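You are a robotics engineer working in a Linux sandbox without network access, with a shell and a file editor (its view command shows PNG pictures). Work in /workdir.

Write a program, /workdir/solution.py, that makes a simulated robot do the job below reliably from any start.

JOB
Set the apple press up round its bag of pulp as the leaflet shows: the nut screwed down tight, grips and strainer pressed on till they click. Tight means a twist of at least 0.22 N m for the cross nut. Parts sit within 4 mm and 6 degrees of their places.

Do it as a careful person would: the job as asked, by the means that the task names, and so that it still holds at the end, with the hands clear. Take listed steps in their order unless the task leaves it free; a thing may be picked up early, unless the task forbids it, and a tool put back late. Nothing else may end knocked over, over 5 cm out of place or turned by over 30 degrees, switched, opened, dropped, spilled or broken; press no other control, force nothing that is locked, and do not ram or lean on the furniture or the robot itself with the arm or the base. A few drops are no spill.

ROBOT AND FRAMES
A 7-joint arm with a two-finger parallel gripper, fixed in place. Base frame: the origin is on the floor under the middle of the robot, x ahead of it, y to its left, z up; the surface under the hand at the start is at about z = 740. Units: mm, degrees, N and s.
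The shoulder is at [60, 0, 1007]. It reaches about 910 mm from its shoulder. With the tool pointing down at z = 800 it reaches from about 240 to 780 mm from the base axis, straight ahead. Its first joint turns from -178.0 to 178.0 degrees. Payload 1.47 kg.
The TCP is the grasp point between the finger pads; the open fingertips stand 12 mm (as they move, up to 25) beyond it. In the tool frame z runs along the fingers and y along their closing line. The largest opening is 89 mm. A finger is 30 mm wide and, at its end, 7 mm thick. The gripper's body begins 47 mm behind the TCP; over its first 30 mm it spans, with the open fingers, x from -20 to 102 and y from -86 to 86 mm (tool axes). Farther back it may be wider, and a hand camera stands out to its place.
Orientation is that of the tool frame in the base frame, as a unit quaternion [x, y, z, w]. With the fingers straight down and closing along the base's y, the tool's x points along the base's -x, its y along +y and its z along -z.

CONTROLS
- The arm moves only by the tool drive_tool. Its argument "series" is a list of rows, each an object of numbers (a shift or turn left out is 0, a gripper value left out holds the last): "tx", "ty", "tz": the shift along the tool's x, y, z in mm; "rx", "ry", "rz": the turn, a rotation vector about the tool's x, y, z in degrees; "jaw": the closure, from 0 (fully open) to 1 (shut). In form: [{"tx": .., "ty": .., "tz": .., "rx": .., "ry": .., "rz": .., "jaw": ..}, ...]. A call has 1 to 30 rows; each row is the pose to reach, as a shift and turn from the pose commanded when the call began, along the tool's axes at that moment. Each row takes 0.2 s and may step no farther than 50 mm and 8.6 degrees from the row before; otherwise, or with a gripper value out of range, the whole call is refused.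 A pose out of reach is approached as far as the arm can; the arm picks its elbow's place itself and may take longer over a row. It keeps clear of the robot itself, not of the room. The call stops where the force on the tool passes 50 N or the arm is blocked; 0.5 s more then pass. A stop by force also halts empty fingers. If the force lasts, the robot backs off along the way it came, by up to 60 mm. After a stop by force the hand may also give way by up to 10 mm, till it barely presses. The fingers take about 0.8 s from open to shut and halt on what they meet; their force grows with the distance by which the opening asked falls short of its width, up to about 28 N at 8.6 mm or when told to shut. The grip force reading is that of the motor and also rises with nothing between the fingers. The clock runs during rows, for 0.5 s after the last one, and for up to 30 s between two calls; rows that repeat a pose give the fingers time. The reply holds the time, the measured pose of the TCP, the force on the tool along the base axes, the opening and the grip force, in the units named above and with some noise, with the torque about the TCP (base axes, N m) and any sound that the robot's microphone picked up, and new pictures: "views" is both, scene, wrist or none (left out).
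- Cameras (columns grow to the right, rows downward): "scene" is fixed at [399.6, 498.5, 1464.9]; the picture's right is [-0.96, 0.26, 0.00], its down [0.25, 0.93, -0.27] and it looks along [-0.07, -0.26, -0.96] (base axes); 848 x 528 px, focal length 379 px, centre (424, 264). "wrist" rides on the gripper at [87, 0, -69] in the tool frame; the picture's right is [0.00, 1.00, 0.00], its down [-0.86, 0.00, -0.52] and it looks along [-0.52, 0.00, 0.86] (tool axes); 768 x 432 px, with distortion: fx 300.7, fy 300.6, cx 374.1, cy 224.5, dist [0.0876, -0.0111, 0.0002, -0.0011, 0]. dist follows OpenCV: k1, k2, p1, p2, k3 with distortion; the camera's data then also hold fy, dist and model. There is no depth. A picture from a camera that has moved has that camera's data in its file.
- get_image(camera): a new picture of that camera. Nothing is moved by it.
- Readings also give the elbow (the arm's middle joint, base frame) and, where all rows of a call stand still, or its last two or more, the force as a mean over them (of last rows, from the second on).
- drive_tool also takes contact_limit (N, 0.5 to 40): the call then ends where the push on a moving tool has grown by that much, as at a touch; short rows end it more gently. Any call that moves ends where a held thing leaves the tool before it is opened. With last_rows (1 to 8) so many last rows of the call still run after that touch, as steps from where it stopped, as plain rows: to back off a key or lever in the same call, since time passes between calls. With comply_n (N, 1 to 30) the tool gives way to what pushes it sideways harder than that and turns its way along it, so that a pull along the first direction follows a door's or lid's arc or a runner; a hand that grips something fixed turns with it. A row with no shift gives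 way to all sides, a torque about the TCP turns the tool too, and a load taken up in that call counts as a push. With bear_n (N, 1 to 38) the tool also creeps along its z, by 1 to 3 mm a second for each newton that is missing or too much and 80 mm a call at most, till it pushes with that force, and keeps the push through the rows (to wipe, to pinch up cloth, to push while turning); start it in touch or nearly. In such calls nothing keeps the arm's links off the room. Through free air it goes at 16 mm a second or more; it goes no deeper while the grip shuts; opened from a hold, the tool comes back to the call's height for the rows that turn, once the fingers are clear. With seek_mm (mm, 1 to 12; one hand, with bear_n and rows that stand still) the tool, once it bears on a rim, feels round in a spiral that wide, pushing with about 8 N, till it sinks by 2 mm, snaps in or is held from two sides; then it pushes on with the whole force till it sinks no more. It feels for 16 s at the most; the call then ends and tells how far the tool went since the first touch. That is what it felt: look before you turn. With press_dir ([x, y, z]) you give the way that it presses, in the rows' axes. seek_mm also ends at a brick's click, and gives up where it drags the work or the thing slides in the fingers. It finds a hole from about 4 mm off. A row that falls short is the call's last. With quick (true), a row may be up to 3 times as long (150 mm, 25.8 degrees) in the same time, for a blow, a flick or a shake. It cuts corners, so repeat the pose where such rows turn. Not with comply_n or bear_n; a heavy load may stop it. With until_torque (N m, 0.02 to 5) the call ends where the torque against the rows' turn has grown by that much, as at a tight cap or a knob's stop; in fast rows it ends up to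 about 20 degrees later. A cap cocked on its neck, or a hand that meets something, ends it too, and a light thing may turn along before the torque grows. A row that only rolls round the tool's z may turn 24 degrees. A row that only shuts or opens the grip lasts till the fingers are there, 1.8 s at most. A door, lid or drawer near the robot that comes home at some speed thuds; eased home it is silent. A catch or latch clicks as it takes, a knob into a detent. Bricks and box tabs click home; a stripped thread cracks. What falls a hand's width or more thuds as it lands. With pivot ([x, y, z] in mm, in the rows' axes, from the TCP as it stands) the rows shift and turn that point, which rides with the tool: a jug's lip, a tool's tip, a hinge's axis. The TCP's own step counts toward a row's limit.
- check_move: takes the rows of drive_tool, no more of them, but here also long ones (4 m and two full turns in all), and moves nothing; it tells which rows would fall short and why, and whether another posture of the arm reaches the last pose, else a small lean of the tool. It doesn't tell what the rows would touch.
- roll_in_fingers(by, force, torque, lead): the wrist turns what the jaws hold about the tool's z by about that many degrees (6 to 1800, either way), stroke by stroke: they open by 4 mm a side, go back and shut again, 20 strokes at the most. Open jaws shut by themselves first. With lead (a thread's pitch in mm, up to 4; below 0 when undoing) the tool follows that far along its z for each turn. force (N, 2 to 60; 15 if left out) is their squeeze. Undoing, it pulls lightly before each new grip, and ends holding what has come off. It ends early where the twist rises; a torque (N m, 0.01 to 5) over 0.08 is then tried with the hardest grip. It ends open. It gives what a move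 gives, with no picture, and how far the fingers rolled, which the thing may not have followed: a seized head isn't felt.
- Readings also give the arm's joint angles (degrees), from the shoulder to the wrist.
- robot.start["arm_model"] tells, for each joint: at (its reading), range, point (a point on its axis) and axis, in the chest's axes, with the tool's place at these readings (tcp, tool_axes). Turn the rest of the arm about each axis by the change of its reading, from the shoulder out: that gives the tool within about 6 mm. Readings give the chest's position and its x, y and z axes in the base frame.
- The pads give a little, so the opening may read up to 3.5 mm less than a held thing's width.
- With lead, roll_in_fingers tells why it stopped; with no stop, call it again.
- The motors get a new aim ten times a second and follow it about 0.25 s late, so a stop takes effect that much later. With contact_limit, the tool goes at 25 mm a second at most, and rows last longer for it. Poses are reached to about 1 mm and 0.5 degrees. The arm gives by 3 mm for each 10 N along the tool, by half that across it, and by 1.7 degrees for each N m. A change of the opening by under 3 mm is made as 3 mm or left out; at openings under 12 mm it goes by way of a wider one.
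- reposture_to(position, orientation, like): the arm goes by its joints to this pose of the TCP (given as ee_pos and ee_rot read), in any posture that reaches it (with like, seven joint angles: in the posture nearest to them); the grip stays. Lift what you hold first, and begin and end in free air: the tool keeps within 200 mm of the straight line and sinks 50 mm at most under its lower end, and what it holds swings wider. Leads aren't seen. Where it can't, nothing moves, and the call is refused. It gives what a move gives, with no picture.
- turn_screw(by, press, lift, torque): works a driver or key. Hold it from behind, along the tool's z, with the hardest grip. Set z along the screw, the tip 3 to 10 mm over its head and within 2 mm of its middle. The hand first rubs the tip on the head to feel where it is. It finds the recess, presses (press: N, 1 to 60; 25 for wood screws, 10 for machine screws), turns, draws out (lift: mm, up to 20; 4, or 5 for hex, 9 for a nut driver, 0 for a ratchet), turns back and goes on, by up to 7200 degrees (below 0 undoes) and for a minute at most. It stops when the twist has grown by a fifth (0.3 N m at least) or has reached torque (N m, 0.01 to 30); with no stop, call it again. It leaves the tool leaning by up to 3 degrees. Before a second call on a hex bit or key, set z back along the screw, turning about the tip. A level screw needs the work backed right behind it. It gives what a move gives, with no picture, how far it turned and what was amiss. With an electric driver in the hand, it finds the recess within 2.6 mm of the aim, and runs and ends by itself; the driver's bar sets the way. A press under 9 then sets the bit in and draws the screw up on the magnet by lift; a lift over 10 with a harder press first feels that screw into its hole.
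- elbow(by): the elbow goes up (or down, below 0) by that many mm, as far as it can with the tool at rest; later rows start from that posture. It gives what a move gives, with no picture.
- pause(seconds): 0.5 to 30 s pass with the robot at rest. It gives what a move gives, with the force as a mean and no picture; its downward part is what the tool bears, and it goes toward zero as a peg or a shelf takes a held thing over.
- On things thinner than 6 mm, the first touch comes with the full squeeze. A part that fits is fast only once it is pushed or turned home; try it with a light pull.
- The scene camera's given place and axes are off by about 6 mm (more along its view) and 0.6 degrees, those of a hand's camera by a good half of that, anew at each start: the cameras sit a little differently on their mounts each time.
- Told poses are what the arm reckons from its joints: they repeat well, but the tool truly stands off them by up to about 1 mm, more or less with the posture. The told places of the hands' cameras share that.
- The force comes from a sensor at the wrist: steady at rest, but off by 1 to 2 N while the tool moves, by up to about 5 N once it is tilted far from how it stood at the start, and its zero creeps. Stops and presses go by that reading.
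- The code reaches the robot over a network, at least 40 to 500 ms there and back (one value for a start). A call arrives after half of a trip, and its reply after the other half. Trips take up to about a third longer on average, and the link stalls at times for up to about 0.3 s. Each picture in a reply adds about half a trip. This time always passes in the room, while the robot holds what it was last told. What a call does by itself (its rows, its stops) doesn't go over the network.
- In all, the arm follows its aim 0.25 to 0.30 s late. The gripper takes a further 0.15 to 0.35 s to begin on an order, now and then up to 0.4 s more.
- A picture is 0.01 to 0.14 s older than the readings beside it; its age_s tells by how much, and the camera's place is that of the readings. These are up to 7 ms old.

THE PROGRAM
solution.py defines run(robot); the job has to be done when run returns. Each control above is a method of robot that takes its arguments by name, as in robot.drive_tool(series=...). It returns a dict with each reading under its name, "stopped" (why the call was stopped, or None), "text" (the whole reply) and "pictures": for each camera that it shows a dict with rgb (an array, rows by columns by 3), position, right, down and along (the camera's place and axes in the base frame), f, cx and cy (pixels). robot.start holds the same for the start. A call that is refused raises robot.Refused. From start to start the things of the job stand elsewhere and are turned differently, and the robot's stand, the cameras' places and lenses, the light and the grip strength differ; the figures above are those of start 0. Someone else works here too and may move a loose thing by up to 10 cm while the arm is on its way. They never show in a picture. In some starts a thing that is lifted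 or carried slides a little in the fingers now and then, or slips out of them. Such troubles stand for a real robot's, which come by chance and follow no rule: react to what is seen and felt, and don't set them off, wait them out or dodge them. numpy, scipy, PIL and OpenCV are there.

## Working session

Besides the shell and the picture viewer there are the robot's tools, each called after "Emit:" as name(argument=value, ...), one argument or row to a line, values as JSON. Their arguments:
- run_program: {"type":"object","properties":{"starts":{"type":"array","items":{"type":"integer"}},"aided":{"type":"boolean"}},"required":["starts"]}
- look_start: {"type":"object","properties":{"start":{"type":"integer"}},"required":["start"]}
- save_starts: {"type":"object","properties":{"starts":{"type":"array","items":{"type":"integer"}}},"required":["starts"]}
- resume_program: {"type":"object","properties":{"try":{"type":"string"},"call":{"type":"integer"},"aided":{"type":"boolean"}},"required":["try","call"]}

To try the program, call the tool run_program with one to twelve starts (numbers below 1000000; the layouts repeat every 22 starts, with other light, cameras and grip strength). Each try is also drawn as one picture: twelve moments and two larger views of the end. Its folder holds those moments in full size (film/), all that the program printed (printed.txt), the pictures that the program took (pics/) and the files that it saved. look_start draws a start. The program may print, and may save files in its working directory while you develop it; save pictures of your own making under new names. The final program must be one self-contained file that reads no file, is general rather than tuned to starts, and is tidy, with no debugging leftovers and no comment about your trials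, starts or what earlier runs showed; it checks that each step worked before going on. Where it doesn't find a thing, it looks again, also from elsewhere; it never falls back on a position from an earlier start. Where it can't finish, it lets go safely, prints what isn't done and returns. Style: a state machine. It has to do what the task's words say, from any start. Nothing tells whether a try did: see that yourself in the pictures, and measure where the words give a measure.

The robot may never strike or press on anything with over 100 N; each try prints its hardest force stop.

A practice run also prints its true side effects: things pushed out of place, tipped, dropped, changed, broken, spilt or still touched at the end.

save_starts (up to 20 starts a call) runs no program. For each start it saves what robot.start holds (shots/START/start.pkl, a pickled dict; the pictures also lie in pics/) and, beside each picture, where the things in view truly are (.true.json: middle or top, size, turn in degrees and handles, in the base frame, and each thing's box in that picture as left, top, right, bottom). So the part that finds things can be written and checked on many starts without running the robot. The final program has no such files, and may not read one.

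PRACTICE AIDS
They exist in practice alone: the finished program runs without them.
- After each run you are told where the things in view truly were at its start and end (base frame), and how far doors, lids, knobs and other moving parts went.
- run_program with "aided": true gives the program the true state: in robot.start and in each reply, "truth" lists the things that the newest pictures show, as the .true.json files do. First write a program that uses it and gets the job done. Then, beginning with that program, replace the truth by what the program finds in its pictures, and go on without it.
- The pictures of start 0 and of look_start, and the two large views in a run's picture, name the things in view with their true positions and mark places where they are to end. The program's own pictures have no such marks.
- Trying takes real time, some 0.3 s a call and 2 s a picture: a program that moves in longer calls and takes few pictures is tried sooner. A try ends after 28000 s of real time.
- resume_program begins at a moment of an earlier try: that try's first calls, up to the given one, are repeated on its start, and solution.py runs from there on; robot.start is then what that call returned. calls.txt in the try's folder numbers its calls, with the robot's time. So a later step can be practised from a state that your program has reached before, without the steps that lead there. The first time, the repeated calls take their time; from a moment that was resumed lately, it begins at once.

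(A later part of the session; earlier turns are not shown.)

Emit:
run_program(
  starts=[78,79,80,81,82,83,84,85,86,87,67,73],
)

```text
start 78: the program ran to its end; ended at 1425 s after 677 calls; force stops 0; side effects: none; picture: runs/027_start78/film.png
truly, at the start (base frame, mm): half plate middle [650.0, 164.0, 758.0], turned -44.0 degrees; half plate middle [675.0, 315.0, 758.0], turned -53.0 degrees; press block middle [356.0, 283.0, 754.0], turned 130.0 degrees; press block middle [472.0, 121.0, 752.0], turned 46.0 degrees; press block middle [494.0, 211.0, 752.0], turned 48.0 degrees; press block middle [510.0, 96.0, 752.0], turned 40.0 degrees; press block middle [544.0, 52.0, 752.0], turned 39.0 degrees; press block middle [678.0, -74.0, 752.0], turned -98.0 degrees; thrust plate middle [857.0, 98.0, 753.0], turned -111.0 degrees; blue juice dish middle [215.0, 358.0, 762.0], turned -40.0 degrees; green basket half middle [423.0, 616.0, 792.0], turned 173.0 degrees; red basket half middle [215.0, 527.0, 792.0], turned 135.0 degrees; basket pin middle [152.0, 694.0, 795.0], turned -45.0 degrees; basket pin middle [191.0, 733.0, 795.0], turned -45.0 degrees; cross nut middle [7.0, 654.0, 755.0], turned -158.0 degrees; outlet strainer middle [115.0, 656.0, 791.0], turned -45.0 degrees
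truly, at the end (base frame, mm): half plate middle [512.0, 439.0, 908.0], turned -44.0 degrees; half plate middle [459.0, 386.0, 908.0], turned 136.0 degrees; press block middle [459.0, 438.0, 962.0], turned 46.0 degrees; press block middle [512.0, 440.0, 946.0], turned -44.0 degrees; press block middle [513.0, 386.0, 962.0], turned 47.0 degrees; press block middle [513.0, 386.0, 930.0], turned 46.0 degrees; press block middle [459.0, 439.0, 930.0], turned 46.0 degrees; press block middle [460.0, 385.0, 946.0], turned -44.0 degrees; thrust plate middle [485.0, 412.0, 987.0], turned -106.0 degrees; blue juice dish middle [215.0, 358.0, 762.0], turned -40.0 degrees; green basket half middle [513.0, 440.0, 862.0], turned -45.0 degrees; red basket half middle [459.0, 387.0, 862.0], turned 135.0 degrees; basket pin middle [415.0, 483.0, 868.0], turned 14.0 degrees; basket pin middle [555.0, 343.0, 868.0], turned -4.0 degrees; cross nut middle [486.0, 412.0, 1020.0], turned -168.0 degrees; outlet strainer middle [115.0, 656.0, 791.0], turned -45.0 degrees
block: it left the fingers
block: the fingers met something on the way down
grip: it doesn't go into its place
grip: it doesn't go into its place
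grip: it doesn't go into its place
grip: it doesn't go into its place
grip: it doesn't go into its place
grip: it doesn't go into its place
grip: it doesn't go into its place
grip: it doesn't go into its place
Not done: grip, grip, dish, strainer

start 79: the program ran to its end; ended at 1643 s after 819 calls; force stops 0; side effects: none; picture: runs/027_start79/film.png
truly, at the start (base frame, mm): half plate middle [571.0, 173.0, 758.0], turned -43.0 degrees; half plate middle [629.0, 293.0, 758.0], turned -44.0 degrees; press block middle [359.0, 192.0, 752.0], turned 70.0 degrees; press block middle [225.0, 287.0, 752.0], turned -81.0 degrees; press block middle [412.0, 144.0, 752.0], turned 35.0 degrees; press block middle [513.0, 50.0, 752.0], turned 81.0 degrees; press block middle [792.0, 197.0, 752.0], turned -37.0 degrees; press block middle [580.0, -73.0, 752.0], turned 165.0 degrees; thrust plate middle [690.0, 30.0, 753.0], turned -12.0 degrees; blue juice dish middle [189.0, 431.0, 762.0], turned -148.0 degrees; green basket half middle [492.0, 560.0, 792.0], turned 152.0 degrees; red basket half middle [233.0, 675.0, 792.0], turned 49.0 degrees; basket pin middle [82.0, 694.0, 795.0], turned -45.0 degrees; basket pin middle [121.0, 733.0, 795.0], turned -45.0 degrees; cross nut middle [64.0, 491.0, 755.0], turned 72.0 degrees; outlet strainer middle [44.0, 656.0, 791.0], turned -45.0 degrees
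truly, at the end (base frame, mm): half plate middle [441.0, 440.0, 908.0], turned -45.0 degrees; half plate middle [388.0, 387.0, 908.0], turned 135.0 degrees; press block middle [442.0, 386.0, 962.0], turned 44.0 degrees; press block middle [388.0, 439.0, 962.0], turned -136.0 degrees; press block middle [441.0, 386.0, 930.0], turned 45.0 degrees; press block middle [442.0, 439.0, 946.0], turned 135.0 degrees; press block middle [387.0, 386.0, 946.0], turned -45.0 degrees; press block middle [387.0, 439.0, 930.0], turned -135.0 degrees; thrust plate middle [416.0, 413.0, 987.0], turned 28.0 degrees; blue juice dish middle [298.0, 296.0, 762.0], turned -45.0 degrees; green basket half middle [441.0, 441.0, 862.0], turned -45.0 degrees; red basket half middle [388.0, 386.0, 862.0], turned 135.0 degrees; basket pin middle [345.0, 483.0, 868.0], turned 34.0 degrees; basket pin middle [485.0, 343.0, 868.0], turned 1.0 degrees; cross nut middle [415.0, 412.0, 1020.0], turned -11.0 degrees; outlet strainer middle [318.0, 315.0, 818.0], turned 59.0 degrees
half plate: it doesn't go into its place
half plate: it doesn't go into its place
block: the fingers met something on the way down
thrust plate: it left the fingers
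The press is set up.

start 80: the program ran to its end; ended at 1532 s after 646 calls; force stops 0; side effects: none; picture: runs/027_start80/film.png
truly, at the start (base frame, mm): half plate middle [470.0, -210.0, 758.0], turned -82.0 degrees; half plate middle [590.0, -229.0, 758.0], turned -96.0 degrees; press block middle [353.0, -107.0, 752.0], turned 43.0 degrees; press block middle [317.0, -190.0, 752.0], turned -3.0 degrees; press block middle [323.0, -254.0, 752.0], turned -8.0 degrees; press block middle [328.0, -314.0, 752.0], turned 0.0 degrees; press block middle [405.0, -363.0, 752.0], turned 3.0 degrees; press block middle [308.0, -468.0, 752.0], turned 47.0 degrees; thrust plate middle [553.0, -459.0, 753.0], turned 92.0 degrees; blue juice dish middle [320.0, 226.0, 762.0], turned -101.0 degrees; green basket half middle [626.0, 263.0, 792.0], turned -59.0 degrees; red basket half middle [452.0, 241.0, 792.0], turned 85.0 degrees; basket pin middle [499.0, 433.0, 795.0], turned -90.0 degrees; basket pin middle [554.0, 433.0, 795.0], turned -90.0 degrees; cross nut middle [321.0, 451.0, 755.0], turned 117.0 degrees; outlet strainer middle [445.0, 433.0, 791.0], turned -90.0 degrees
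truly, at the end (base frame, mm): half plate middle [573.0, -1.0, 908.0], turned -90.0 degrees; half plate middle [498.0, -1.0, 908.0], turned 90.0 degrees; press block middle [498.0, -1.0, 946.0], turned 90.0 degrees; press block middle [574.0, -2.0, 946.0], turned 90.0 degrees; press block middle [536.0, -40.0, 930.0], turned 0.0 degrees; press block middle [535.0, 37.0, 962.0], turned -180.0 degrees; press block middle [536.0, -39.0, 962.0], turned 0.0 degrees; press block middle [536.0, 37.0, 930.0], turned 180.0 degrees; thrust plate middle [535.0, -1.0, 987.0], turned 140.0 degrees; blue juice dish middle [371.0, -1.0, 762.0], turned -90.0 degrees; green basket half middle [574.0, -3.0, 862.0], turned -90.0 degrees; red basket half middle [498.0, -2.0, 862.0], turned 90.0 degrees; basket pin middle [536.0, -102.0, 868.0], turned 136.0 degrees; basket pin middle [536.0, 97.0, 868.0], turned -44.0 degrees; cross nut middle [535.0, -2.0, 1020.0], turned -52.0 degrees; outlet strainer middle [397.0, -2.0, 818.0], turned -143.0 degrees
strainer: it left the fingers
The press is set up.

start 81: the program ran to its end; ended at 1182 s after 583 calls; force stops 0; side effects: none; picture: runs/027_start81/film.png
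truly, at the start (base frame, mm): half plate middle [514.0, -350.0, 758.0], turned -95.0 degrees; half plate middle [626.0, -352.0, 758.0], turned -77.0 degrees; press block middle [376.0, -239.0, 752.0], turned -2.0 degrees; press block middle [387.0, -293.0, 752.0], turned -2.0 degrees; press block middle [429.0, -418.0, 752.0], turned -94.0 degrees; press block middle [338.0, -559.0, 752.0], turned 107.0 degrees; press block middle [391.0, -171.0, 752.0], turned 19.0 degrees; press block middle [437.0, -584.0, 752.0], turned -68.0 degrees; thrust plate middle [625.0, -532.0, 753.0], turned 175.0 degrees; blue juice dish middle [373.0, 4.0, 762.0], turned -90.0 degrees; green basket half middle [675.0, 153.0, 792.0], turned 68.0 degrees; red basket half middle [502.0, 186.0, 792.0], turned 89.0 degrees; basket pin middle [549.0, 333.0, 795.0], turned -90.0 degrees; basket pin middle [604.0, 333.0, 795.0], turned -90.0 degrees; cross nut middle [334.0, 284.0, 755.0], turned 93.0 degrees; outlet strainer middle [495.0, 333.0, 791.0], turned -90.0 degrees
truly, at the end (base frame, mm): half plate middle [623.0, -102.0, 908.0], turned -90.0 degrees; half plate middle [548.0, -103.0, 908.0], turned 90.0 degrees; press block middle [624.0, -101.0, 946.0], turned -89.0 degrees; press block middle [548.0, -104.0, 946.0], turned -89.0 degrees; press block middle [586.0, -141.0, 930.0], turned -179.0 degrees; press block middle [585.0, -65.0, 930.0], turned -179.0 degrees; press block middle [585.0, -65.0, 962.0], turned 2.0 degrees; press block middle [586.0, -141.0, 962.0], turned 2.0 degrees; thrust plate middle [585.0, -103.0, 987.0], turned 139.0 degrees; blue juice dish middle [421.0, -103.0, 762.0], turned 90.0 degrees; green basket half middle [624.0, -103.0, 862.0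], turned -90.0 degrees; red basket half middle [548.0, -102.0, 862.0], turned 90.0 degrees; basket pin middle [585.0, -202.0, 868.0], turned 150.0 degrees; basket pin middle [586.0, -3.0, 868.0], turned -30.0 degrees; cross nut middle [585.0, -102.0, 1020.0], turned -53.0 degrees; outlet strainer middle [447.0, -102.0, 818.0], turned 76.0 degrees
The press is set up.

start 82: the program ran to its end; ended at 1200 s after 596 calls; force stops 0; side effects: none; picture: runs/027_start82/film.png
truly, at the start (base frame, mm): half plate middle [405.0, -168.0, 758.0], turned -98.0 degrees; half plate middle [534.0, -195.0, 758.0], turned -96.0 degrees; press block middle [267.0, 74.0, 752.0], turned -37.0 degrees; press block middle [270.0, -126.0, 752.0], turned -4.0 degrees; press block middle [337.0, -457.0, 752.0], turned 170.0 degrees; press block middle [272.0, -42.0, 752.0], turned -164.0 degrees; press block middle [290.0, -264.0, 752.0], turned -136.0 degrees; press block middle [251.0, -368.0, 752.0], turned -151.0 degrees; thrust plate middle [492.0, -350.0, 753.0], turned -83.0 degrees; blue juice dish middle [272.0, 258.0, 762.0], turned -18.0 degrees; green basket half middle [626.0, 292.0, 792.0], turned 101.0 degrees; red basket half middle [394.0, 259.0, 792.0], turned 83.0 degrees; basket pin middle [449.0, 483.0, 795.0], turned -90.0 degrees; basket pin middle [504.0, 483.0, 795.0], turned -90.0 degrees; cross nut middle [307.0, 465.0, 755.0], turned 60.0 degrees; outlet strainer middle [395.0, 483.0, 791.0], turned -90.0 degrees
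truly, at the end (base frame, mm): half plate middle [446.0, 47.0, 908.0], turned 90.0 degrees; half plate middle [522.0, 47.0, 908.0], turned -90.0 degrees; press block middle [484.0, 84.0, 962.0], turned 1.0 degrees; press block middle [483.0, 84.0, 930.0], turned 0.0 degrees; press block middle [484.0, 9.0, 930.0], turned -180.0 degrees; press block middle [485.0, 9.0, 962.0], turned 1.0 degrees; press block middle [522.0, 47.0, 946.0], turned -89.0 degrees; press block middle [446.0, 46.0, 946.0], turned -90.0 degrees; thrust plate middle [486.0, 47.0, 987.0], turned -44.0 degrees; blue juice dish middle [321.0, 49.0, 762.0], turned 90.0 degrees; green basket half middle [524.0, 47.0, 862.0], turned -90.0 degrees; red basket half middle [447.0, 47.0, 862.0], turned 90.0 degrees; basket pin middle [485.0, -52.0, 868.0], turned 136.0 degrees; basket pin middle [486.0, 146.0, 868.0], turned -45.0 degrees; cross nut middle [485.0, 48.0, 1020.0], turned -54.0 degrees; outlet strainer middle [347.0, 48.0, 818.0], turned 0.0 degrees
block: the fingers didn't close on it
The press is set up.

start 83: the program ran to its end; ended at 1190 s after 595 calls; force stops 0; side effects: none; picture: runs/027_start83/film.png
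truly, at the start (base frame, mm): half plate middle [420.0, -220.0, 758.0], turned -88.0 degrees; half plate middle [549.0, -230.0, 758.0], turned -83.0 degrees; press block middle [259.0, 92.0, 752.0], turned 56.0 degrees; press block middle [304.0, -155.0, 752.0], turned -1.0 degrees; press block middle [299.0, -215.0, 752.0], turned 7.0 degrees; press block middle [352.0, -411.0, 752.0], turned 102.0 degrees; press block middle [247.0, -350.0, 752.0], turned -52.0 degrees; press block middle [245.0, -497.0, 752.0], turned -94.0 degrees; thrust plate middle [513.0, -400.0, 753.0], turned -85.0 degrees; blue juice dish middle [309.0, 227.0, 762.0], turned 9.0 degrees; green basket half middle [689.0, 379.0, 792.0], turned 59.0 degrees; red basket half middle [471.0, 272.0, 792.0], turned 89.0 degrees; basket pin middle [449.0, 433.0, 795.0], turned -90.0 degrees; basket pin middle [504.0, 433.0, 795.0], turned -90.0 degrees; cross nut middle [403.0, 504.0, 755.0], turned 170.0 degrees; outlet strainer middle [395.0, 433.0, 791.0], turned -90.0 degrees
truly, at the end (base frame, mm): half plate middle [523.0, -2.0, 908.0], turned -90.0 degrees; half plate middle [449.0, -1.0, 908.0], turned 89.0 degrees; press block middle [487.0, 37.0, 962.0], turned -1.0 degrees; press block middle [524.0, -1.0, 946.0], turned 90.0 degrees; press block middle [487.0, -39.0, 962.0], turned -1.0 degrees; press block middle [449.0, -1.0, 946.0], turned -91.0 degrees; press block middle [487.0, 36.0, 930.0], turned -1.0 degrees; press block middle [486.0, -39.0, 930.0], turned -1.0 degrees; thrust plate middle [486.0, -2.0, 987.0], turned -44.0 degrees; blue juice dish middle [321.0, -2.0, 762.0], turned 90.0 degrees; green basket half middle [524.0, -2.0, 862.0], turned -90.0 degrees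; red basket half middle [448.0, -2.0, 862.0], turned 90.0 degrees; basket pin middle [485.0, -101.0, 868.0], turned 136.0 degrees; basket pin middle [486.0, 97.0, 868.0], turned -45.0 degrees; cross nut middle [485.0, -2.0, 1020.0], turned 138.0 degrees; outlet strainer middle [347.0, -2.0, 818.0], turned 74.0 degrees
The press is set up.

start 84: the program ran to its end; ended at 1346 s after 658 calls; force stops 1, the hardest at 50 N; side effects: none; picture: runs/027_start84/film.png
truly, at the start (base frame, mm): half plate middle [401.0, -245.0, 758.0], turned -91.0 degrees; half plate middle [511.0, -261.0, 758.0], turned -91.0 degrees; press block middle [259.0, -183.0, 752.0], turned 22.0 degrees; press block middle [272.0, -253.0, 752.0], turned -9.0 degrees; press block middle [313.0, -448.0, 752.0], turned 176.0 degrees; press block middle [275.0, -338.0, 752.0], turned -28.0 degrees; press block middle [295.0, -407.0, 752.0], turned 0.0 degrees; press block middle [280.0, -540.0, 752.0], turned -169.0 degrees; thrust plate middle [474.0, -521.0, 753.0], turned -178.0 degrees; blue juice dish middle [286.0, 92.0, 762.0], turned 75.0 degrees; green basket half middle [649.0, 181.0, 792.0], turned -82.0 degrees; red basket half middle [461.0, 174.0, 792.0], turned 62.0 degrees; basket pin middle [449.0, 383.0, 795.0], turned -90.0 degrees; basket pin middle [504.0, 383.0, 795.0], turned -90.0 degrees; cross nut middle [247.0, 255.0, 755.0], turned -81.0 degrees; outlet strainer middle [395.0, 383.0, 791.0], turned -90.0 degrees
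truly, at the end (base frame, mm): half plate middle [523.0, -51.0, 908.0], turned -90.0 degrees; half plate middle [447.0, -52.0, 908.0], turned 90.0 degrees; press block middle [524.0, -51.0, 946.0], turned 90.0 degrees; press block middle [485.0, -14.0, 930.0], turned 1.0 degrees; press block middle [486.0, -90.0, 962.0], turned -179.0 degrees; press block middle [448.0, -52.0, 946.0], turned -90.0 degrees; press block middle [485.0, -14.0, 962.0], turned 1.0 degrees; press block middle [486.0, -89.0, 930.0], turned -179.0 degrees; thrust plate middle [485.0, -52.0, 987.0], turned -124.0 degrees; blue juice dish middle [321.0, -53.0, 762.0], turned -90.0 degrees; green basket half middle [524.0, -51.0, 862.0], turned -90.0 degrees; red basket half middle [448.0, -52.0, 862.0], turned 90.0 degrees; basket pin middle [486.0, -151.0, 868.0], turned 136.0 degrees; basket pin middle [485.0, 48.0, 868.0], turned -45.0 degrees; cross nut middle [485.0, -52.0, 1020.0], turned -53.0 degrees; outlet strainer middle [347.0, -52.0, 818.0], turned 76.0 degrees
red half: it left the fingers
nut: the fingers met something on the way down
dish: it has slid too far in the fingers
The press is set up.

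start 85: the program ran to its end; ended at 1166 s after 576 calls; force stops 0; side effects: none; picture: runs/027_start85/film.png
truly, at the start (base frame, mm): half plate middle [190.0, -496.0, 758.0], turned -140.0 degrees; half plate middle [311.0, -548.0, 758.0], turned -115.0 degrees; press block middle [234.0, -183.0, 752.0], turned 59.0 degrees; press block middle [153.0, -325.0, 752.0], turned -63.0 degrees; press block middle [117.0, -396.0, 752.0], turned -43.0 degrees; press block middle [74.0, -434.0, 752.0], turned -54.0 degrees; press block middle [22.0, -485.0, 752.0], turned -53.0 degrees; press block middle [-90.0, -518.0, 752.0], turned 43.0 degrees; thrust plate middle [138.0, -693.0, 753.0], turned -109.0 degrees; blue juice dish middle [553.0, -188.0, 762.0], turned -53.0 degrees; green basket half middle [732.0, -227.0, 792.0], turned 64.0 degrees; red basket half middle [728.0, 83.0, 792.0], turned -44.0 degrees; basket pin middle [694.0, -11.0, 795.0], turned -135.0 degrees; basket pin middle [733.0, -49.0, 795.0], turned -135.0 degrees; cross nut middle [474.0, -65.0, 755.0], turned 5.0 degrees; outlet strainer middle [656.0, 27.0, 791.0], turned -135.0 degrees
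truly, at the end (base frame, mm): half plate middle [386.0, -318.0, 908.0], turned 45.0 degrees; half plate middle [439.0, -372.0, 908.0], turned -135.0 degrees; press block middle [440.0, -320.0, 962.0], turned 134.0 degrees; press block middle [385.0, -372.0, 930.0], turned -46.0 degrees; press block middle [439.0, -373.0, 946.0], turned -136.0 degrees; press block middle [387.0, -318.0, 946.0], turned -136.0 degrees; press block middle [386.0, -372.0, 962.0], turned -46.0 degrees; press block middle [439.0, -319.0, 930.0], turned 134.0 degrees; thrust plate middle [413.0, -345.0, 987.0], turned -68.0 degrees; blue juice dish middle [296.0, -229.0, 762.0], turned 45.0 degrees; green basket half middle [439.0, -373.0, 862.0], turned -135.0 degrees; red basket half middle [386.0, -319.0, 862.0], turned 45.0 degrees; basket pin middle [482.0, -275.0, 868.0], turned -74.0 degrees; basket pin middle [343.0, -415.0, 868.0], turned 44.0 degrees; cross nut middle [412.0, -344.0, 1020.0], turned -118.0 degrees; outlet strainer middle [315.0, -247.0, 818.0], turned -45.0 degrees
The press is set up.

start 86: the program ran to its end; ended at 1567 s after 751 calls; force stops 0; side effects: none; picture: runs/027_start86/film.png
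truly, at the start (base frame, mm): half plate middle [481.0, -112.0, 758.0], turned -98.0 degrees; half plate middle [604.0, -157.0, 758.0], turned -100.0 degrees; press block middle [351.0, -60.0, 752.0], turned 142.0 degrees; press block middle [307.0, 228.0, 752.0], turned 101.0 degrees; press block middle [334.0, -182.0, 752.0], turned 4.0 degrees; press block middle [388.0, -423.0, 752.0], turned 60.0 degrees; press block middle [360.0, -246.0, 752.0], turned 14.0 degrees; press block middle [340.0, -302.0, 752.0], turned -4.0 degrees; thrust plate middle [576.0, -392.0, 753.0], turned -15.0 degrees; blue juice dish middle [318.0, 363.0, 762.0], turned 110.0 degrees; green basket half middle [740.0, 290.0, 792.0], turned -168.0 degrees; red basket half middle [466.0, 352.0, 792.0], turned 74.0 degrees; basket pin middle [499.0, 533.0, 795.0], turned -90.0 degrees; basket pin middle [554.0, 533.0, 795.0], turned -90.0 degrees; cross nut middle [340.0, 513.0, 755.0], turned -96.0 degrees; outlet strainer middle [445.0, 533.0, 791.0], turned -90.0 degrees
truly, at the end (base frame, mm): half plate middle [498.0, 98.0, 908.0], turned 91.0 degrees; half plate middle [574.0, 99.0, 908.0], turned -89.0 degrees; press block middle [536.0, 61.0, 930.0], turned -179.0 degrees; press block middle [535.0, 136.0, 962.0], turned 1.0 degrees; press block middle [535.0, 136.0, 930.0], turned 1.0 degrees; press block middle [498.0, 98.0, 946.0], turned -89.0 degrees; press block middle [574.0, 99.0, 946.0], turned 91.0 degrees; press block middle [537.0, 61.0, 962.0], turned 1.0 degrees; thrust plate middle [536.0, 99.0, 987.0], turned 38.0 degrees; blue juice dish middle [371.0, 99.0, 762.0], turned -90.0 degrees; green basket half middle [574.0, 99.0, 862.0], turned -90.0 degrees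; red basket half middle [498.0, 99.0, 862.0], turned 90.0 degrees; basket pin middle [535.0, 198.0, 868.0], turned 164.0 degrees; cross nut middle [535.0, 98.0, 1020.0], turned 139.0 degrees; outlet strainer middle [445.0, 533.0, 791.0], turned -90.0 degrees; yellow grip middle [579.0, 60.0, 1042.0], turned 66.0 degrees
pin: it left the fingers
half plate: it doesn't go into its place
half plate: it left the fingers
block: the fingers met something on the way down
dish: the arm was stopped on its way
dish: the arm was stopped on its way
dish: the arm was stopped on its way
dish: the arm was stopped on its way
dish: the arm was stopped on its way
dish: the arm was stopped on its way
dish: the arm was stopped on its way
dish: the arm was stopped on its way
The hand couldn't be cleared: the arm was stopped on its way
Not done: dish, strainer

start 87: the program ran to its end; ended at 1148 s after 581 calls; force stops 0; side effects: none; picture: runs/027_start87/film.png
truly, at the start (base frame, mm): half plate middle [485.0, -194.0, 758.0], turned -96.0 degrees; half plate middle [597.0, -163.0, 758.0], turned -83.0 degrees; press block middle [344.0, -80.0, 752.0], turned -1.0 degrees; press block middle [312.0, -174.0, 752.0], turned -132.0 degrees; press block middle [295.0, 25.0, 752.0], turned -81.0 degrees; press block middle [361.0, -275.0, 752.0], turned 2.0 degrees; press block middle [386.0, -339.0, 752.0], turned 180.0 degrees; press block middle [469.0, -437.0, 752.0], turned 98.0 degrees; thrust plate middle [584.0, -424.0, 753.0], turned -177.0 degrees; blue juice dish middle [324.0, 217.0, 762.0], turned 21.0 degrees; green basket half middle [587.0, 295.0, 792.0], turned -77.0 degrees; red basket half middle [443.0, 339.0, 792.0], turned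 85.0 degrees; basket pin middle [499.0, 483.0, 795.0], turned -90.0 degrees; basket pin middle [554.0, 483.0, 795.0], turned -90.0 degrees; cross nut middle [297.0, 464.0, 755.0], turned -103.0 degrees; outlet strainer middle [445.0, 483.0, 791.0], turned -90.0 degrees
truly, at the end (base frame, mm): half plate middle [498.0, 48.0, 908.0], turned 90.0 degrees; half plate middle [573.0, 49.0, 908.0], turned -90.0 degrees; press block middle [536.0, 10.0, 962.0], turned 0.0 degrees; press block middle [574.0, 48.0, 946.0], turned -90.0 degrees; press block middle [535.0, 86.0, 962.0], turned 0.0 degrees; press block middle [536.0, 10.0, 930.0], turned 0.0 degrees; press block middle [498.0, 48.0, 946.0], turned 90.0 degrees; press block middle [536.0, 86.0, 930.0], turned 180.0 degrees; thrust plate middle [534.0, 48.0, 987.0], turned -138.0 degrees; blue juice dish middle [371.0, 49.0, 762.0], turned 90.0 degrees; green basket half middle [573.0, 48.0, 862.0], turned -90.0 degrees; red basket half middle [497.0, 48.0, 862.0], turned 90.0 degrees; basket pin middle [535.0, 148.0, 868.0], turned -29.0 degrees; basket pin middle [535.0, -51.0, 868.0], turned 135.0 degrees; cross nut middle [535.0, 48.0, 1020.0], turned 130.0 degrees; outlet strainer middle [397.0, 48.0, 818.0], turned 15.0 degrees
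The press is set up.

start 67: the program ran to its end; ended at 1237 s after 609 calls; force stops 0; side effects: none; picture: runs/027_start67/film.png
truly, at the start (base frame, mm): half plate middle [590.0, 162.0, 758.0], turned -43.0 degrees; half plate middle [692.0, 266.0, 758.0], turned -42.0 degrees; press block middle [363.0, 145.0, 752.0], turned -84.0 degrees; press block middle [448.0, 96.0, 752.0], turned 51.0 degrees; press block middle [472.0, 50.0, 752.0], turned 51.0 degrees; press block middle [517.0, 25.0, 752.0], turned 51.0 degrees; press block middle [560.0, -5.0, 752.0], turned 40.0 degrees; press block middle [668.0, -136.0, 752.0], turned -43.0 degrees; thrust plate middle [789.0, 37.0, 753.0], turned -111.0 degrees; blue juice dish middle [284.0, 309.0, 762.0], turned -36.0 degrees; green basket half middle [324.0, 617.0, 792.0], turned -23.0 degrees; red basket half middle [199.0, 534.0, 792.0], turned 135.0 degrees; basket pin middle [117.0, 659.0, 795.0], turned -45.0 degrees; basket pin middle [156.0, 698.0, 795.0], turned -45.0 degrees; cross nut middle [66.0, 437.0, 755.0], turned -35.0 degrees; outlet strainer middle [79.0, 621.0, 791.0], turned -45.0 degrees
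truly, at the end (base frame, mm): half plate middle [476.0, 404.0, 908.0], turned -45.0 degrees; half plate middle [424.0, 350.0, 908.0], turned 135.0 degrees; press block middle [423.0, 403.0, 962.0], turned 45.0 degrees; press block middle [477.0, 403.0, 946.0], turned 135.0 degrees; press block middle [477.0, 349.0, 962.0], turned -135.0 degrees; press block middle [423.0, 349.0, 946.0], turned -46.0 degrees; press block middle [476.0, 349.0, 930.0], turned 45.0 degrees; press block middle [423.0, 404.0, 930.0], turned 45.0 degrees; thrust plate middle [451.0, 377.0, 987.0], turned -67.0 degrees; blue juice dish middle [333.0, 261.0, 762.0], turned -45.0 degrees; green basket half middle [477.0, 403.0, 862.0], turned -46.0 degrees; red basket half middle [423.0, 350.0, 862.0], turned 135.0 degrees; basket pin middle [381.0, 447.0, 868.0], turned 15.0 degrees; basket pin middle [520.0, 306.0, 868.0], turned -179.0 degrees; cross nut middle [451.0, 377.0, 1020.0], turned -170.0 degrees; outlet strainer middle [353.0, 279.0, 818.0], turned 136.0 degrees
green half: the press isn't seen well
nut: the arm was stopped on its way
The press is set up.

start 73: the program ran to its end; ended at 987 s after 476 calls; force stops 0; side effects: none; picture: runs/027_start73/film.png
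truly, at the start (base frame, mm): half plate middle [505.0, 225.0, 758.0], turned -44.0 degrees; half plate middle [600.0, 294.0, 758.0], turned -48.0 degrees; press block middle [358.0, 175.0, 752.0], turned 38.0 degrees; press block middle [293.0, 231.0, 752.0], turned 24.0 degrees; press block middle [424.0, 122.0, 752.0], turned 65.0 degrees; press block middle [483.0, 63.0, 752.0], turned 44.0 degrees; press block middle [573.0, 40.0, 752.0], turned 55.0 degrees; press block middle [759.0, 16.0, 752.0], turned 60.0 degrees; thrust plate middle [690.0, 116.0, 753.0], turned -125.0 degrees; blue juice dish middle [143.0, 387.0, 762.0], turned 24.0 degrees; green basket half middle [373.0, 610.0, 792.0], turned -115.0 degrees; red basket half middle [175.0, 536.0, 792.0], turned 138.0 degrees; basket pin middle [82.0, 694.0, 795.0], turned -45.0 degrees; basket pin middle [121.0, 733.0, 795.0], turned -45.0 degrees; cross nut middle [220.0, 813.0, 755.0], turned 163.0 degrees; outlet strainer middle [44.0, 656.0, 791.0], turned -45.0 degrees
truly, at the end (base frame, mm): half plate middle [441.0, 440.0, 908.0], turned -45.0 degrees; half plate middle [388.0, 387.0, 908.0], turned 136.0 degrees; press block middle [442.0, 386.0, 930.0], turned 46.0 degrees; press block middle [441.0, 440.0, 946.0], turned -45.0 degrees; press block middle [388.0, 386.0, 946.0], turned 136.0 degrees; press block middle [388.0, 440.0, 962.0], turned 45.0 degrees; press block middle [442.0, 386.0, 962.0], turned 45.0 degrees; press block middle [388.0, 439.0, 930.0], turned 45.0 degrees; thrust plate middle [416.0, 413.0, 987.0], turned -81.0 degrees; blue juice dish middle [143.0, 387.0, 762.0], turned 24.0 degrees; green basket half middle [442.0, 440.0, 862.0], turned -45.0 degrees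; red basket half middle [388.0, 387.0, 862.0], turned 135.0 degrees; basket pin middle [345.0, 483.0, 868.0], turned 31.0 degrees; basket pin middle [486.0, 343.0, 868.0], turned 1.0 degrees; cross nut middle [220.0, 813.0, 755.0], turned 163.0 degrees; outlet strainer middle [44.0, 656.0, 791.0], turned -45.0 degrees
block: it left the fingers
block: it left the fingers
nut: no grasp fits
nut: the arm was stopped on its way
nut: the arm was stopped on its way
nut: the arm was stopped on its way
nut: the arm was stopped on its way
nut: the arm was stopped on its way
nut: the arm was stopped on its way
nut: the arm was stopped on its way
The hand couldn't be cleared: the arm was stopped on its way
Not done: nut, grip, grip, dish, strainer
```

```bash
cd /workdir; python3 tmp/sm.py 027; grep -h "press rating" runs/027*/log.txt; grep "out of reach" runs/027*/log.txt | cut -c1-230 | awk '!s[$0]++' | head -40
```

```text
027_start67 finish 608
      #0 None survey: the press isn't seen well
      #379 nut approach: the arm was stopped on its way
027_start73 give_up 474
      #72 red half hold 0.59 [0.0, 0.3, 4.3, 0.2, 0.0, -0.3]
      #72 red half hold 0.61 [0.1, 0.3, 3.6, 0.2, 0.0, -0.3]
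      #192 block DROP
      #192 block lift: it left the fingers
      #264 block DROP
      #264 block lift: it left the fingers
      #335 block shift it
      #380 block shift it
      #444 thrust plate plan: no grasp fits
      #446 thrust plate search: the arm was stopped on its way
      #462 thrust plate recover: the arm was stopped on its way
      #464 thrust plate recover: the arm was stopped on its way
      #466 thrust plate recover: the arm was stopped on its way
      #468 thrust plate recover: the arm was stopped on its way
      #470 thrust plate recover: the arm was stopped on its way
      #472 thrust plate recover: the arm was stopped on its way
027_start78 give_up 671
      #226 block DROP
      #226 block carry: it left the fingers
      #292 block grasp: the fingers met something on the way down
      #402 nut shift it
      #444 nut hold 0.62 [0.9, 0.0, 4.3, 0.1, 0.4, -0.2]
      #450 nut hold 0.63 [2.3, 0.2, 3.4, -0.4, 1.4, -0.1]
      #511 grip lower: it doesn't go into its place
      #581 grip lower: it doesn't go into its place
      #593 grip lower: it doesn't go into its place
      #607 grip lower: it doesn't go into its place
      #621 grip lower: it doesn't go into its place
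      #635 grip lower: it doesn't go into its place
      #649 grip lower: it doesn't go into its place
      #664 grip lower: it doesn't go into its place
027_start79 finish 818
      #40 green half hold 0.61 [0.0, -0.3, 6.2, -0.2, 0.1, -0.1]
      #46 green half hold 0.61 [0.1, -0.3, 6.6, -0.2, 0.1, -0.1]
      #46 green half hold 0.61 [0.0, -0.3, 6.7, -0.3, 0.2, -0.1]
      #148 half plate lower: it doesn't go into its place
      #269 half plate lower: it doesn't go into its place
      #379 block grasp: the fingers met something on the way down
      #552 thrust plate DROP
      #552 thrust plate lift: it left the fingers
027_start80 finish 645
      #128 pin hold 0.77 [-0.3, 0.1, 0.1, -3.5, -0.1, 0.1]
      #348 nut shift it
      #565 strainer DROP
      #565 strainer carry: it left the fingers
      #581 strainer shift it
027_start81 finish 582
      #74 red half hold 0.55 [0.1, -0.0, 12.8, 1.0, 0.2, -0.4]
      #74 red half hold 0.57 [0.1, 0.0, 12.8, 1.0, 0.2, -0.4]
      #74 red half hold 0.62 [-0.0, 0.1, 12.9, 0.9, 0.2, -0.4]
      #286 block hold 0.87 [0.8, -0.0, 1.6, -0.2, -4.8, -0.1]
      #292 block hold 0.89 [0.7, -0.1, 1.6, -0.0, -4.8, -0.1]
027_start82 finish 595
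      #264 block grasp: the fingers didn't close on it
027_start83 finish 594
      #350 nut shift it
      #543 dish hold 0.81 [1.1, 0.2, 4.1, -0.1, -1.5, -0.0]
      #543 dish hold 0.85 [1.1, 0.3, 4.1, 0.0, -1.6, -0.0]
027_start84 finish 657
      #67 red half DROP
      #67 red half lift: it left the fingers
      #383 nut grasp: the fingers met something on the way down
      #416 nut hold 0.65 [0.9, -0.4, 4.1, 0.2, 0.1, 0.1]
      #416 nut hold 0.68 [1.0, -0.4, 3.7, 0.2, 0.1, 0.1]
      #499 grip shift it
      #575 dish hold 0.76 [2.0, -0.2, 4.3, -0.1, -2.0, 0.2]
      #575 dish line_up: it has slid too far in the fingers
      #582 dish hold 0.73 [2.0, -0.5, 4.3, 0.0, -1.9, 0.3]
027_start85 finish 575
027_start86 give_up 749
      #119 pin hold 0.75 [-0.1, 0.0, -0.3, -3.5, 0.1, -0.6]
      #122 pin DROP
      #122 pin carry: it left the fingers
      #146 pin hold 0.63 [0.9, 0.3, 1.7, -0.9, -4.4, 1.3]
      #173 half plate hold 0.80 [1.8, 0.2, 4.1, 0.1, 1.3, 0.1]
      #179 half plate hold 0.80 [1.8, 0.2, 4.1, -0.0, 1.4, 0.1]
      #184 half plate lower: it doesn't go into its place
      #249 half plate hold 0.77 [1.7, 0.1, 4.2, -0.1, 1.1, 0.1]
      #303 half plate DROP
      #303 half plate carry: it left the fingers
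      #346 block grasp: the fingers met something on the way down
      #378 block hold 0.49 [0.4, 0.2, 4.0, -0.1, 4.2, 0.0]
      #378 block hold 0.72 [1.0, 0.2, 4.9, 0.0, 3.3, 0.1]
      #517 thrust plate hold 0.81 [-0.1, 0.1, 6.3, 0.3, 0.8, -0.1]
      #517 thrust plate hold 0.82 [-0.1, 0.1, 6.4, 0.3, 0.7, -0.1]
      #726 dish release: the arm was stopped on its way
      #728 dish recover: the arm was stopped on its way
      #731 dish recover: the arm was stopped on its way
      #734 dish recover: the arm was stopped on its way
      #737 dish recover: the arm was stopped on its way
      #740 dish recover: the arm was stopped on its way
      #743 dish recover: the arm was stopped on its way
      #746 dish recover: the arm was stopped on its way
027_start87 finish 580
green half {1: 12}
red half {1: 12}
pin {1: 24}
half plate {1: 22, 2: 4, 3: 1, 10: 3}
block {1: 73, 2: 1}
thrust plate {1: 12}
nut {1: 12, 2: 2}
grip {1: 17, 2: 11, 10: 1}
dish {1: 6, 2: 5}
strainer {1: 9, 2: 1}
   press rating 0.54 0.56 0.51 [450.0 376.8 739.9 0.0 0.0 49.7] [-2.3 -2.0 4.2 0.3 0.0 0.3]
   press rating 0.71 0.69 0.73 [450.0 376.9 739.0 0.0 0.0 45.0] [-2.0 -2.0 4.3 0.3 -0.0 0.3]
   press rating 0.68 0.66 0.69 [415.4 412.3 739.1 0.0 0.0 45.1] [1.5 -1.1 -4.0 -0.2 0.4 -0.1]
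   press rating 0.65 0.64 0.67 [485.1 412.2 740.5 0.0 0.0 45.1] [-2.4 -3.2 4.7 -0.5 0.2 0.1]
   press rating 0.70 0.67 0.73 [414.8 412.0 739.5 0.0 0.0 45.1] [0.3 6.0 -9.0 -0.5 0.0 0.2]
   press rating 0.71 0.69 0.74 [535.3 -2.0 738.3 0.0 0.0 -0.0] [0.6 -1.9 0.8 0.1 0.3 0.2]
   press rating 0.69 0.68 0.71 [585.1 -102.4 739.3 0.0 0.0 0.0] [0.7 -4.8 4.2 -0.3 0.1 -0.0]
   press rating 0.71 0.69 0.73 [485.4 47.6 738.8 0.0 0.0 0.1] [3.9 -0.1 -6.7 -0.1 -0.1 0.0]
   press rating 0.71 0.68 0.73 [485.2 -2.0 739.6 0.0 0.0 -0.1] [-1.7 -1.2 0.3 0.1 0.4 0.7]
   press rating 0.70 0.67 0.73 [485.4 -52.1 739.0 0.0 0.0 0.1] [3.4 -0.1 -0.3 -0.2 -0.1 0.4]
   press rating 0.69 0.66 0.73 [413.5 -344.2 739.2 0.0 0.0 -45.0] [-4.7 0.4 -7.5 -0.3 0.2 -0.1]
   press rating 0.72 0.69 0.75 [535.6 98.3 739.5 0.0 0.0 0.0] [1.9 0.5 9.6 -0.2 0.4 -0.5]
   press rating 0.72 0.69 0.76 [534.8 48.5 739.1 0.0 0.0 0.1] [1.7 4.1 -4.0 0.2 -0.2 -0.2]
runs/027_start67/log.txt:      drive_tool.out of reach, approached as far as the arm can: row 4 (row 4: the arm would meet the robot's body; short by 20.0 mm and 0.0 degrees)
runs/027_start73/log.txt:      drive_tool.out of reach, approached as far as the arm can: row 5 (row 5: the arm would meet the robot's body; short by 10.0 mm and 1.0 degrees)
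runs/027_start73/log.txt:      drive_tool.out of reach, approached as far as the arm can: row 4 (row 4: the arm would meet the robot's body; short by 5.0 mm and 0.0 degrees)
runs/027_start73/log.txt:      drive_tool.out of reach, approached as far as the arm can: row 2 (row 2: the arm would meet the robot's body; short by 8.0 mm and 0.0 degrees)
runs/027_start86/log.txt:      drive_tool.out of reach, approached as far as the arm can: row 5 (row 5: the arm would meet the robot's body; short by 20.0 mm and 0.0 degrees)
runs/027_start86/log.txt:      drive_tool.out of reach, approached as far as the arm can: row 5 (row 5: the arm would meet the robot's body; short by 7.0 mm and 0.0 degrees)
runs/027_start86/log.txt:      drive_tool.out of reach, approached as far as the arm can: row 2 (row 2: the arm would meet the robot's body; short by 6.0 mm and 0.0 degrees)
runs/027_start86/log.txt:      drive_tool.out of reach, approached as far as the arm can: row 1 (row 1: the arm would meet the robot's body; short by 3.0 mm and 0.0 degrees)
```

```bash
cd /workdir; ./lg 027_start78 495 600 1500; echo; ./lg 027_start78 222 300 500
```

```text
grasp #496: | grasp 24.00 24.00 [-0.79 -0.04 0.22 0.20 -0.07 0.19] [-1.00 0.50 0.40]
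lift #501: | lifted 24.00 [-1.00 0.30 0.10] [-0.01 -0.12 0.04] | look 504 | hold 0.73 0 [0.59 0.05 0.56 -0.04 0.53 -0.08]
line_up #507: | look 508 | hold 0.71 0 [0.73 0.10 0.55 -0.06 0.23 -0.10] | press [0.47 0.43 0.02 0.02 -0.06 0.14] | frame [0.8 -0.8 260.4 0.1 0.3 146.8] [0.15 0.04 -0.00 -0.00 0.00 0.03]
lower #511: | lowered 0 23.29 True [0.00 0.00] | pushed 23.29 [-1.3 -0.6 3.4] | look 515 | hold 0.71 0 [0.76 0.07 0.57 -0.06 0.30 -0.18] | press [0.65 0.43 0.12 0.04 -0.05 0.11] | frame [0.7 -0.8 260.4 0.1 0.3 146.8] [0.05 0.06 -0.00 -0.00 0.00 0.03] | lowered 1 23.57 True [0.00 0.00] | pushed 23.47 [-0.7 0.1 3.4] | look 522 | hold 0.72 0 [0.81 0.07 0.50 -0.06 0.26 -0.19] | press [0.51 0.35 -0.04 0.03 -0.04 0.10] | frame [0.7 -0.8 260.4 0.1 0.3 146.8] [0.04 0.01 -0.00 0.00 -0.00 -0.02] | lowered 2 23.70 True [1.4 -0.0] | pushed 23.70 [-0.6 0.1 3.9] | look 529 | hold 0.73 0 [0.78 0.08 0.54 -0.06 0.32 -0.17] | press [0.24 0.36 0.21 0.01 -0.05 0.14] | frame [0.6 -0.8 260.4 0.1 0.3 146.8] [0.03 0.02 -0.00 -0.00 0.00 0.00] | lowered 3 23.31 True [-1.4 0.0] | pushed 23.21 [-0.8 -0.2 3.6] | look 536 | hold 0.74 0 [0.81 0.07 0.54 -0.05 0.32 -0.13] | press [0.21 0.43 0.20 0.02 -0.02 0.07] | frame [0.6 -0.8 260.4 0.1 0.3 146.7] [0.07 0.00 0.00 0.00 -0.00 -0.04] | lowered 4 23.42 True [-0.0 1.4] | pushed 23.32 [-0.8 -0.4 3.3] | look 543 | hold 0.69 0 [0.82 0.05 0.56 -0.05 0.28 -0.19] | press [0.15 0.75 0.26 0.03 -0.04 0.13] | frame [0.5 -0.8 260.4 0.1 0.3 146.7] [0.06 0.02 -0.00 0.00 -0.00 -0.02] | lowered 5 23.50 True [0.0 -1.4] | pushed 23.40 [-0.2 -0.5 3.7] | look 550 | hold 0.71 0 [0.81 0.04 0.57 -0.04 0.23 -0.13] | press [0.43 0.56 0.33 0.03 -0.02 0.11] | frame [0.6 -0.8 260.4 0.1 0.3 146.7] [-0.07 0.01 -0.00 0.00 -0.00 -0.03] | lowered 6 23.30 True [2.0 2.0] | pushed 23.20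 [-0.9 -
line_up #577: | look 578 | hold 0.60 0 [0.80 -0.04 0.66 0.02 0.29 0.06]
lower #581: | lowered 0 4.35 True [0.00 0.00] | look 584 | hold 0.57 0 [0.64 -0.09 0.75 0.03 0.33 0.07] | lowered 1 4.46 True [0.00 0.00] | TROUBLE it doesn't go into its place
line_up #591: | look 592 | hold 0.59 0 [0.75 -0.07 0.70 0.03 0.32 0.10]
lower #593: | lowered 0 4.58 True [0.00 0.00] | look 596 | hold 0.61 0 [0.75 -0.03 0.68 0.02 0.33 0.10] | lowered 1 4.58 True [0.00 0.00] | TROUBLE it doesn't go into its place


lift #223: | lifted 22.00 [-0.60 -0.40 -0.10] [0.08 -0.08 -0.01] | look 226 | hold 0.84 0 [-0.54 -0.01 0.89 -0.10 -0.08 0.01]
carry #226: | reposture_to.heard: thud | STOP reposture_to: the held thing left the tool | TROUBLE it left the fingers
search #231: | look 234 | look 238 | look 242 | searched []
plan #242: | plan block fit it 3.74 [508.4 96.6 752.7] [38.0 0.0 12.0] [-0.00 -1.00]
approach #242: | look 246 | seen 0.78 [1.4 -0.0 0.0]
grasp #246: | grasp 22.00 22.00 [0.09 0.27 -0.68 -0.26 0.08 0.14] [-0.90 -0.50 0.30]
lift #250: | lifted 22.00 [-0.70 -0.20 -0.20] [0.05 -0.11 -0.01] | look 253 | hold 0.88 0 [-0.3 -0.0 1.4 0.0 -0.3 0.1]
line_up #256: | look 257 | hold 0.85 0 [-0.2 -0.0 1.3 0.0 -0.2 0.0] | press [-0.99 0.64 -0.89 0.06 0.03 0.05] | frame [1.1 -0.5 -0.0 0.0 0.0 0.1] [-0.01 0.22 -0.00 0.00 0.00 -0.24]
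lower #260: | lowered 0 0.70 True [0.00 0.00]
inspect #263: | look 264 | press [-0.96 0.47 -0.68 0.10 0.03 0.11] | placed 0.90 [0.21 0.14 0.76 0.06 0.05 0.27]
plan #264: | plan block fit it 3.55 [639.3 291.2 752.6] [-8.0 0.0 12.5] [0.50 -0.87]
approach #264: | look 268 | seen 0.78 [0.6 1.1 0.1]
grasp #268: | grasp 22.00 22.00 [-0.26 -0.46 0.81 0.06 -0.32 0.12] [-0.90 0.00 0.10]
lift #274: | lifted 22.00 [-0.80 -0.40 -0.50] [0.07 -0.08 -0.06] | look 277 | hold 0.79 0 [-0.28 -0.04 -0.80 -0.02 -0.04 0.03]
line_up #280: | look 281 | hold 0.82 0 [-0.33 -0.01 -0.76 -0.04 -0.11 0.05] | press [-0.42 0.64 0.02 0.08 -0.01 0.08] | frame [0.53 -0.19 -0.00 0.00 0.00 0.93] [0.14 0.24 -0.00 0.00 0.00 0.17]
lower #284: | lowered 0 0.23 True [0.00 0.00]
inspect #287: | look 288 | press [-0.31 0.82 0.08 0.11 0.06 0.11] | placed 0.81 [-1.0 -0.3 -0.5 0.2 -1.9 -0.2]
plan #288: | plan block fit it 5.97 [493.6 211.1 752.8] [-19.3 0.0 12.1] [-0.17 -0.98]
approach #288: | look 292 | seen 0.83 [0.46 -0.46 -0.05]
grasp #292: | TROUBLE the fingers met something on the way down
search #298: | look 302 | look 306 | look 310 | searched []
```

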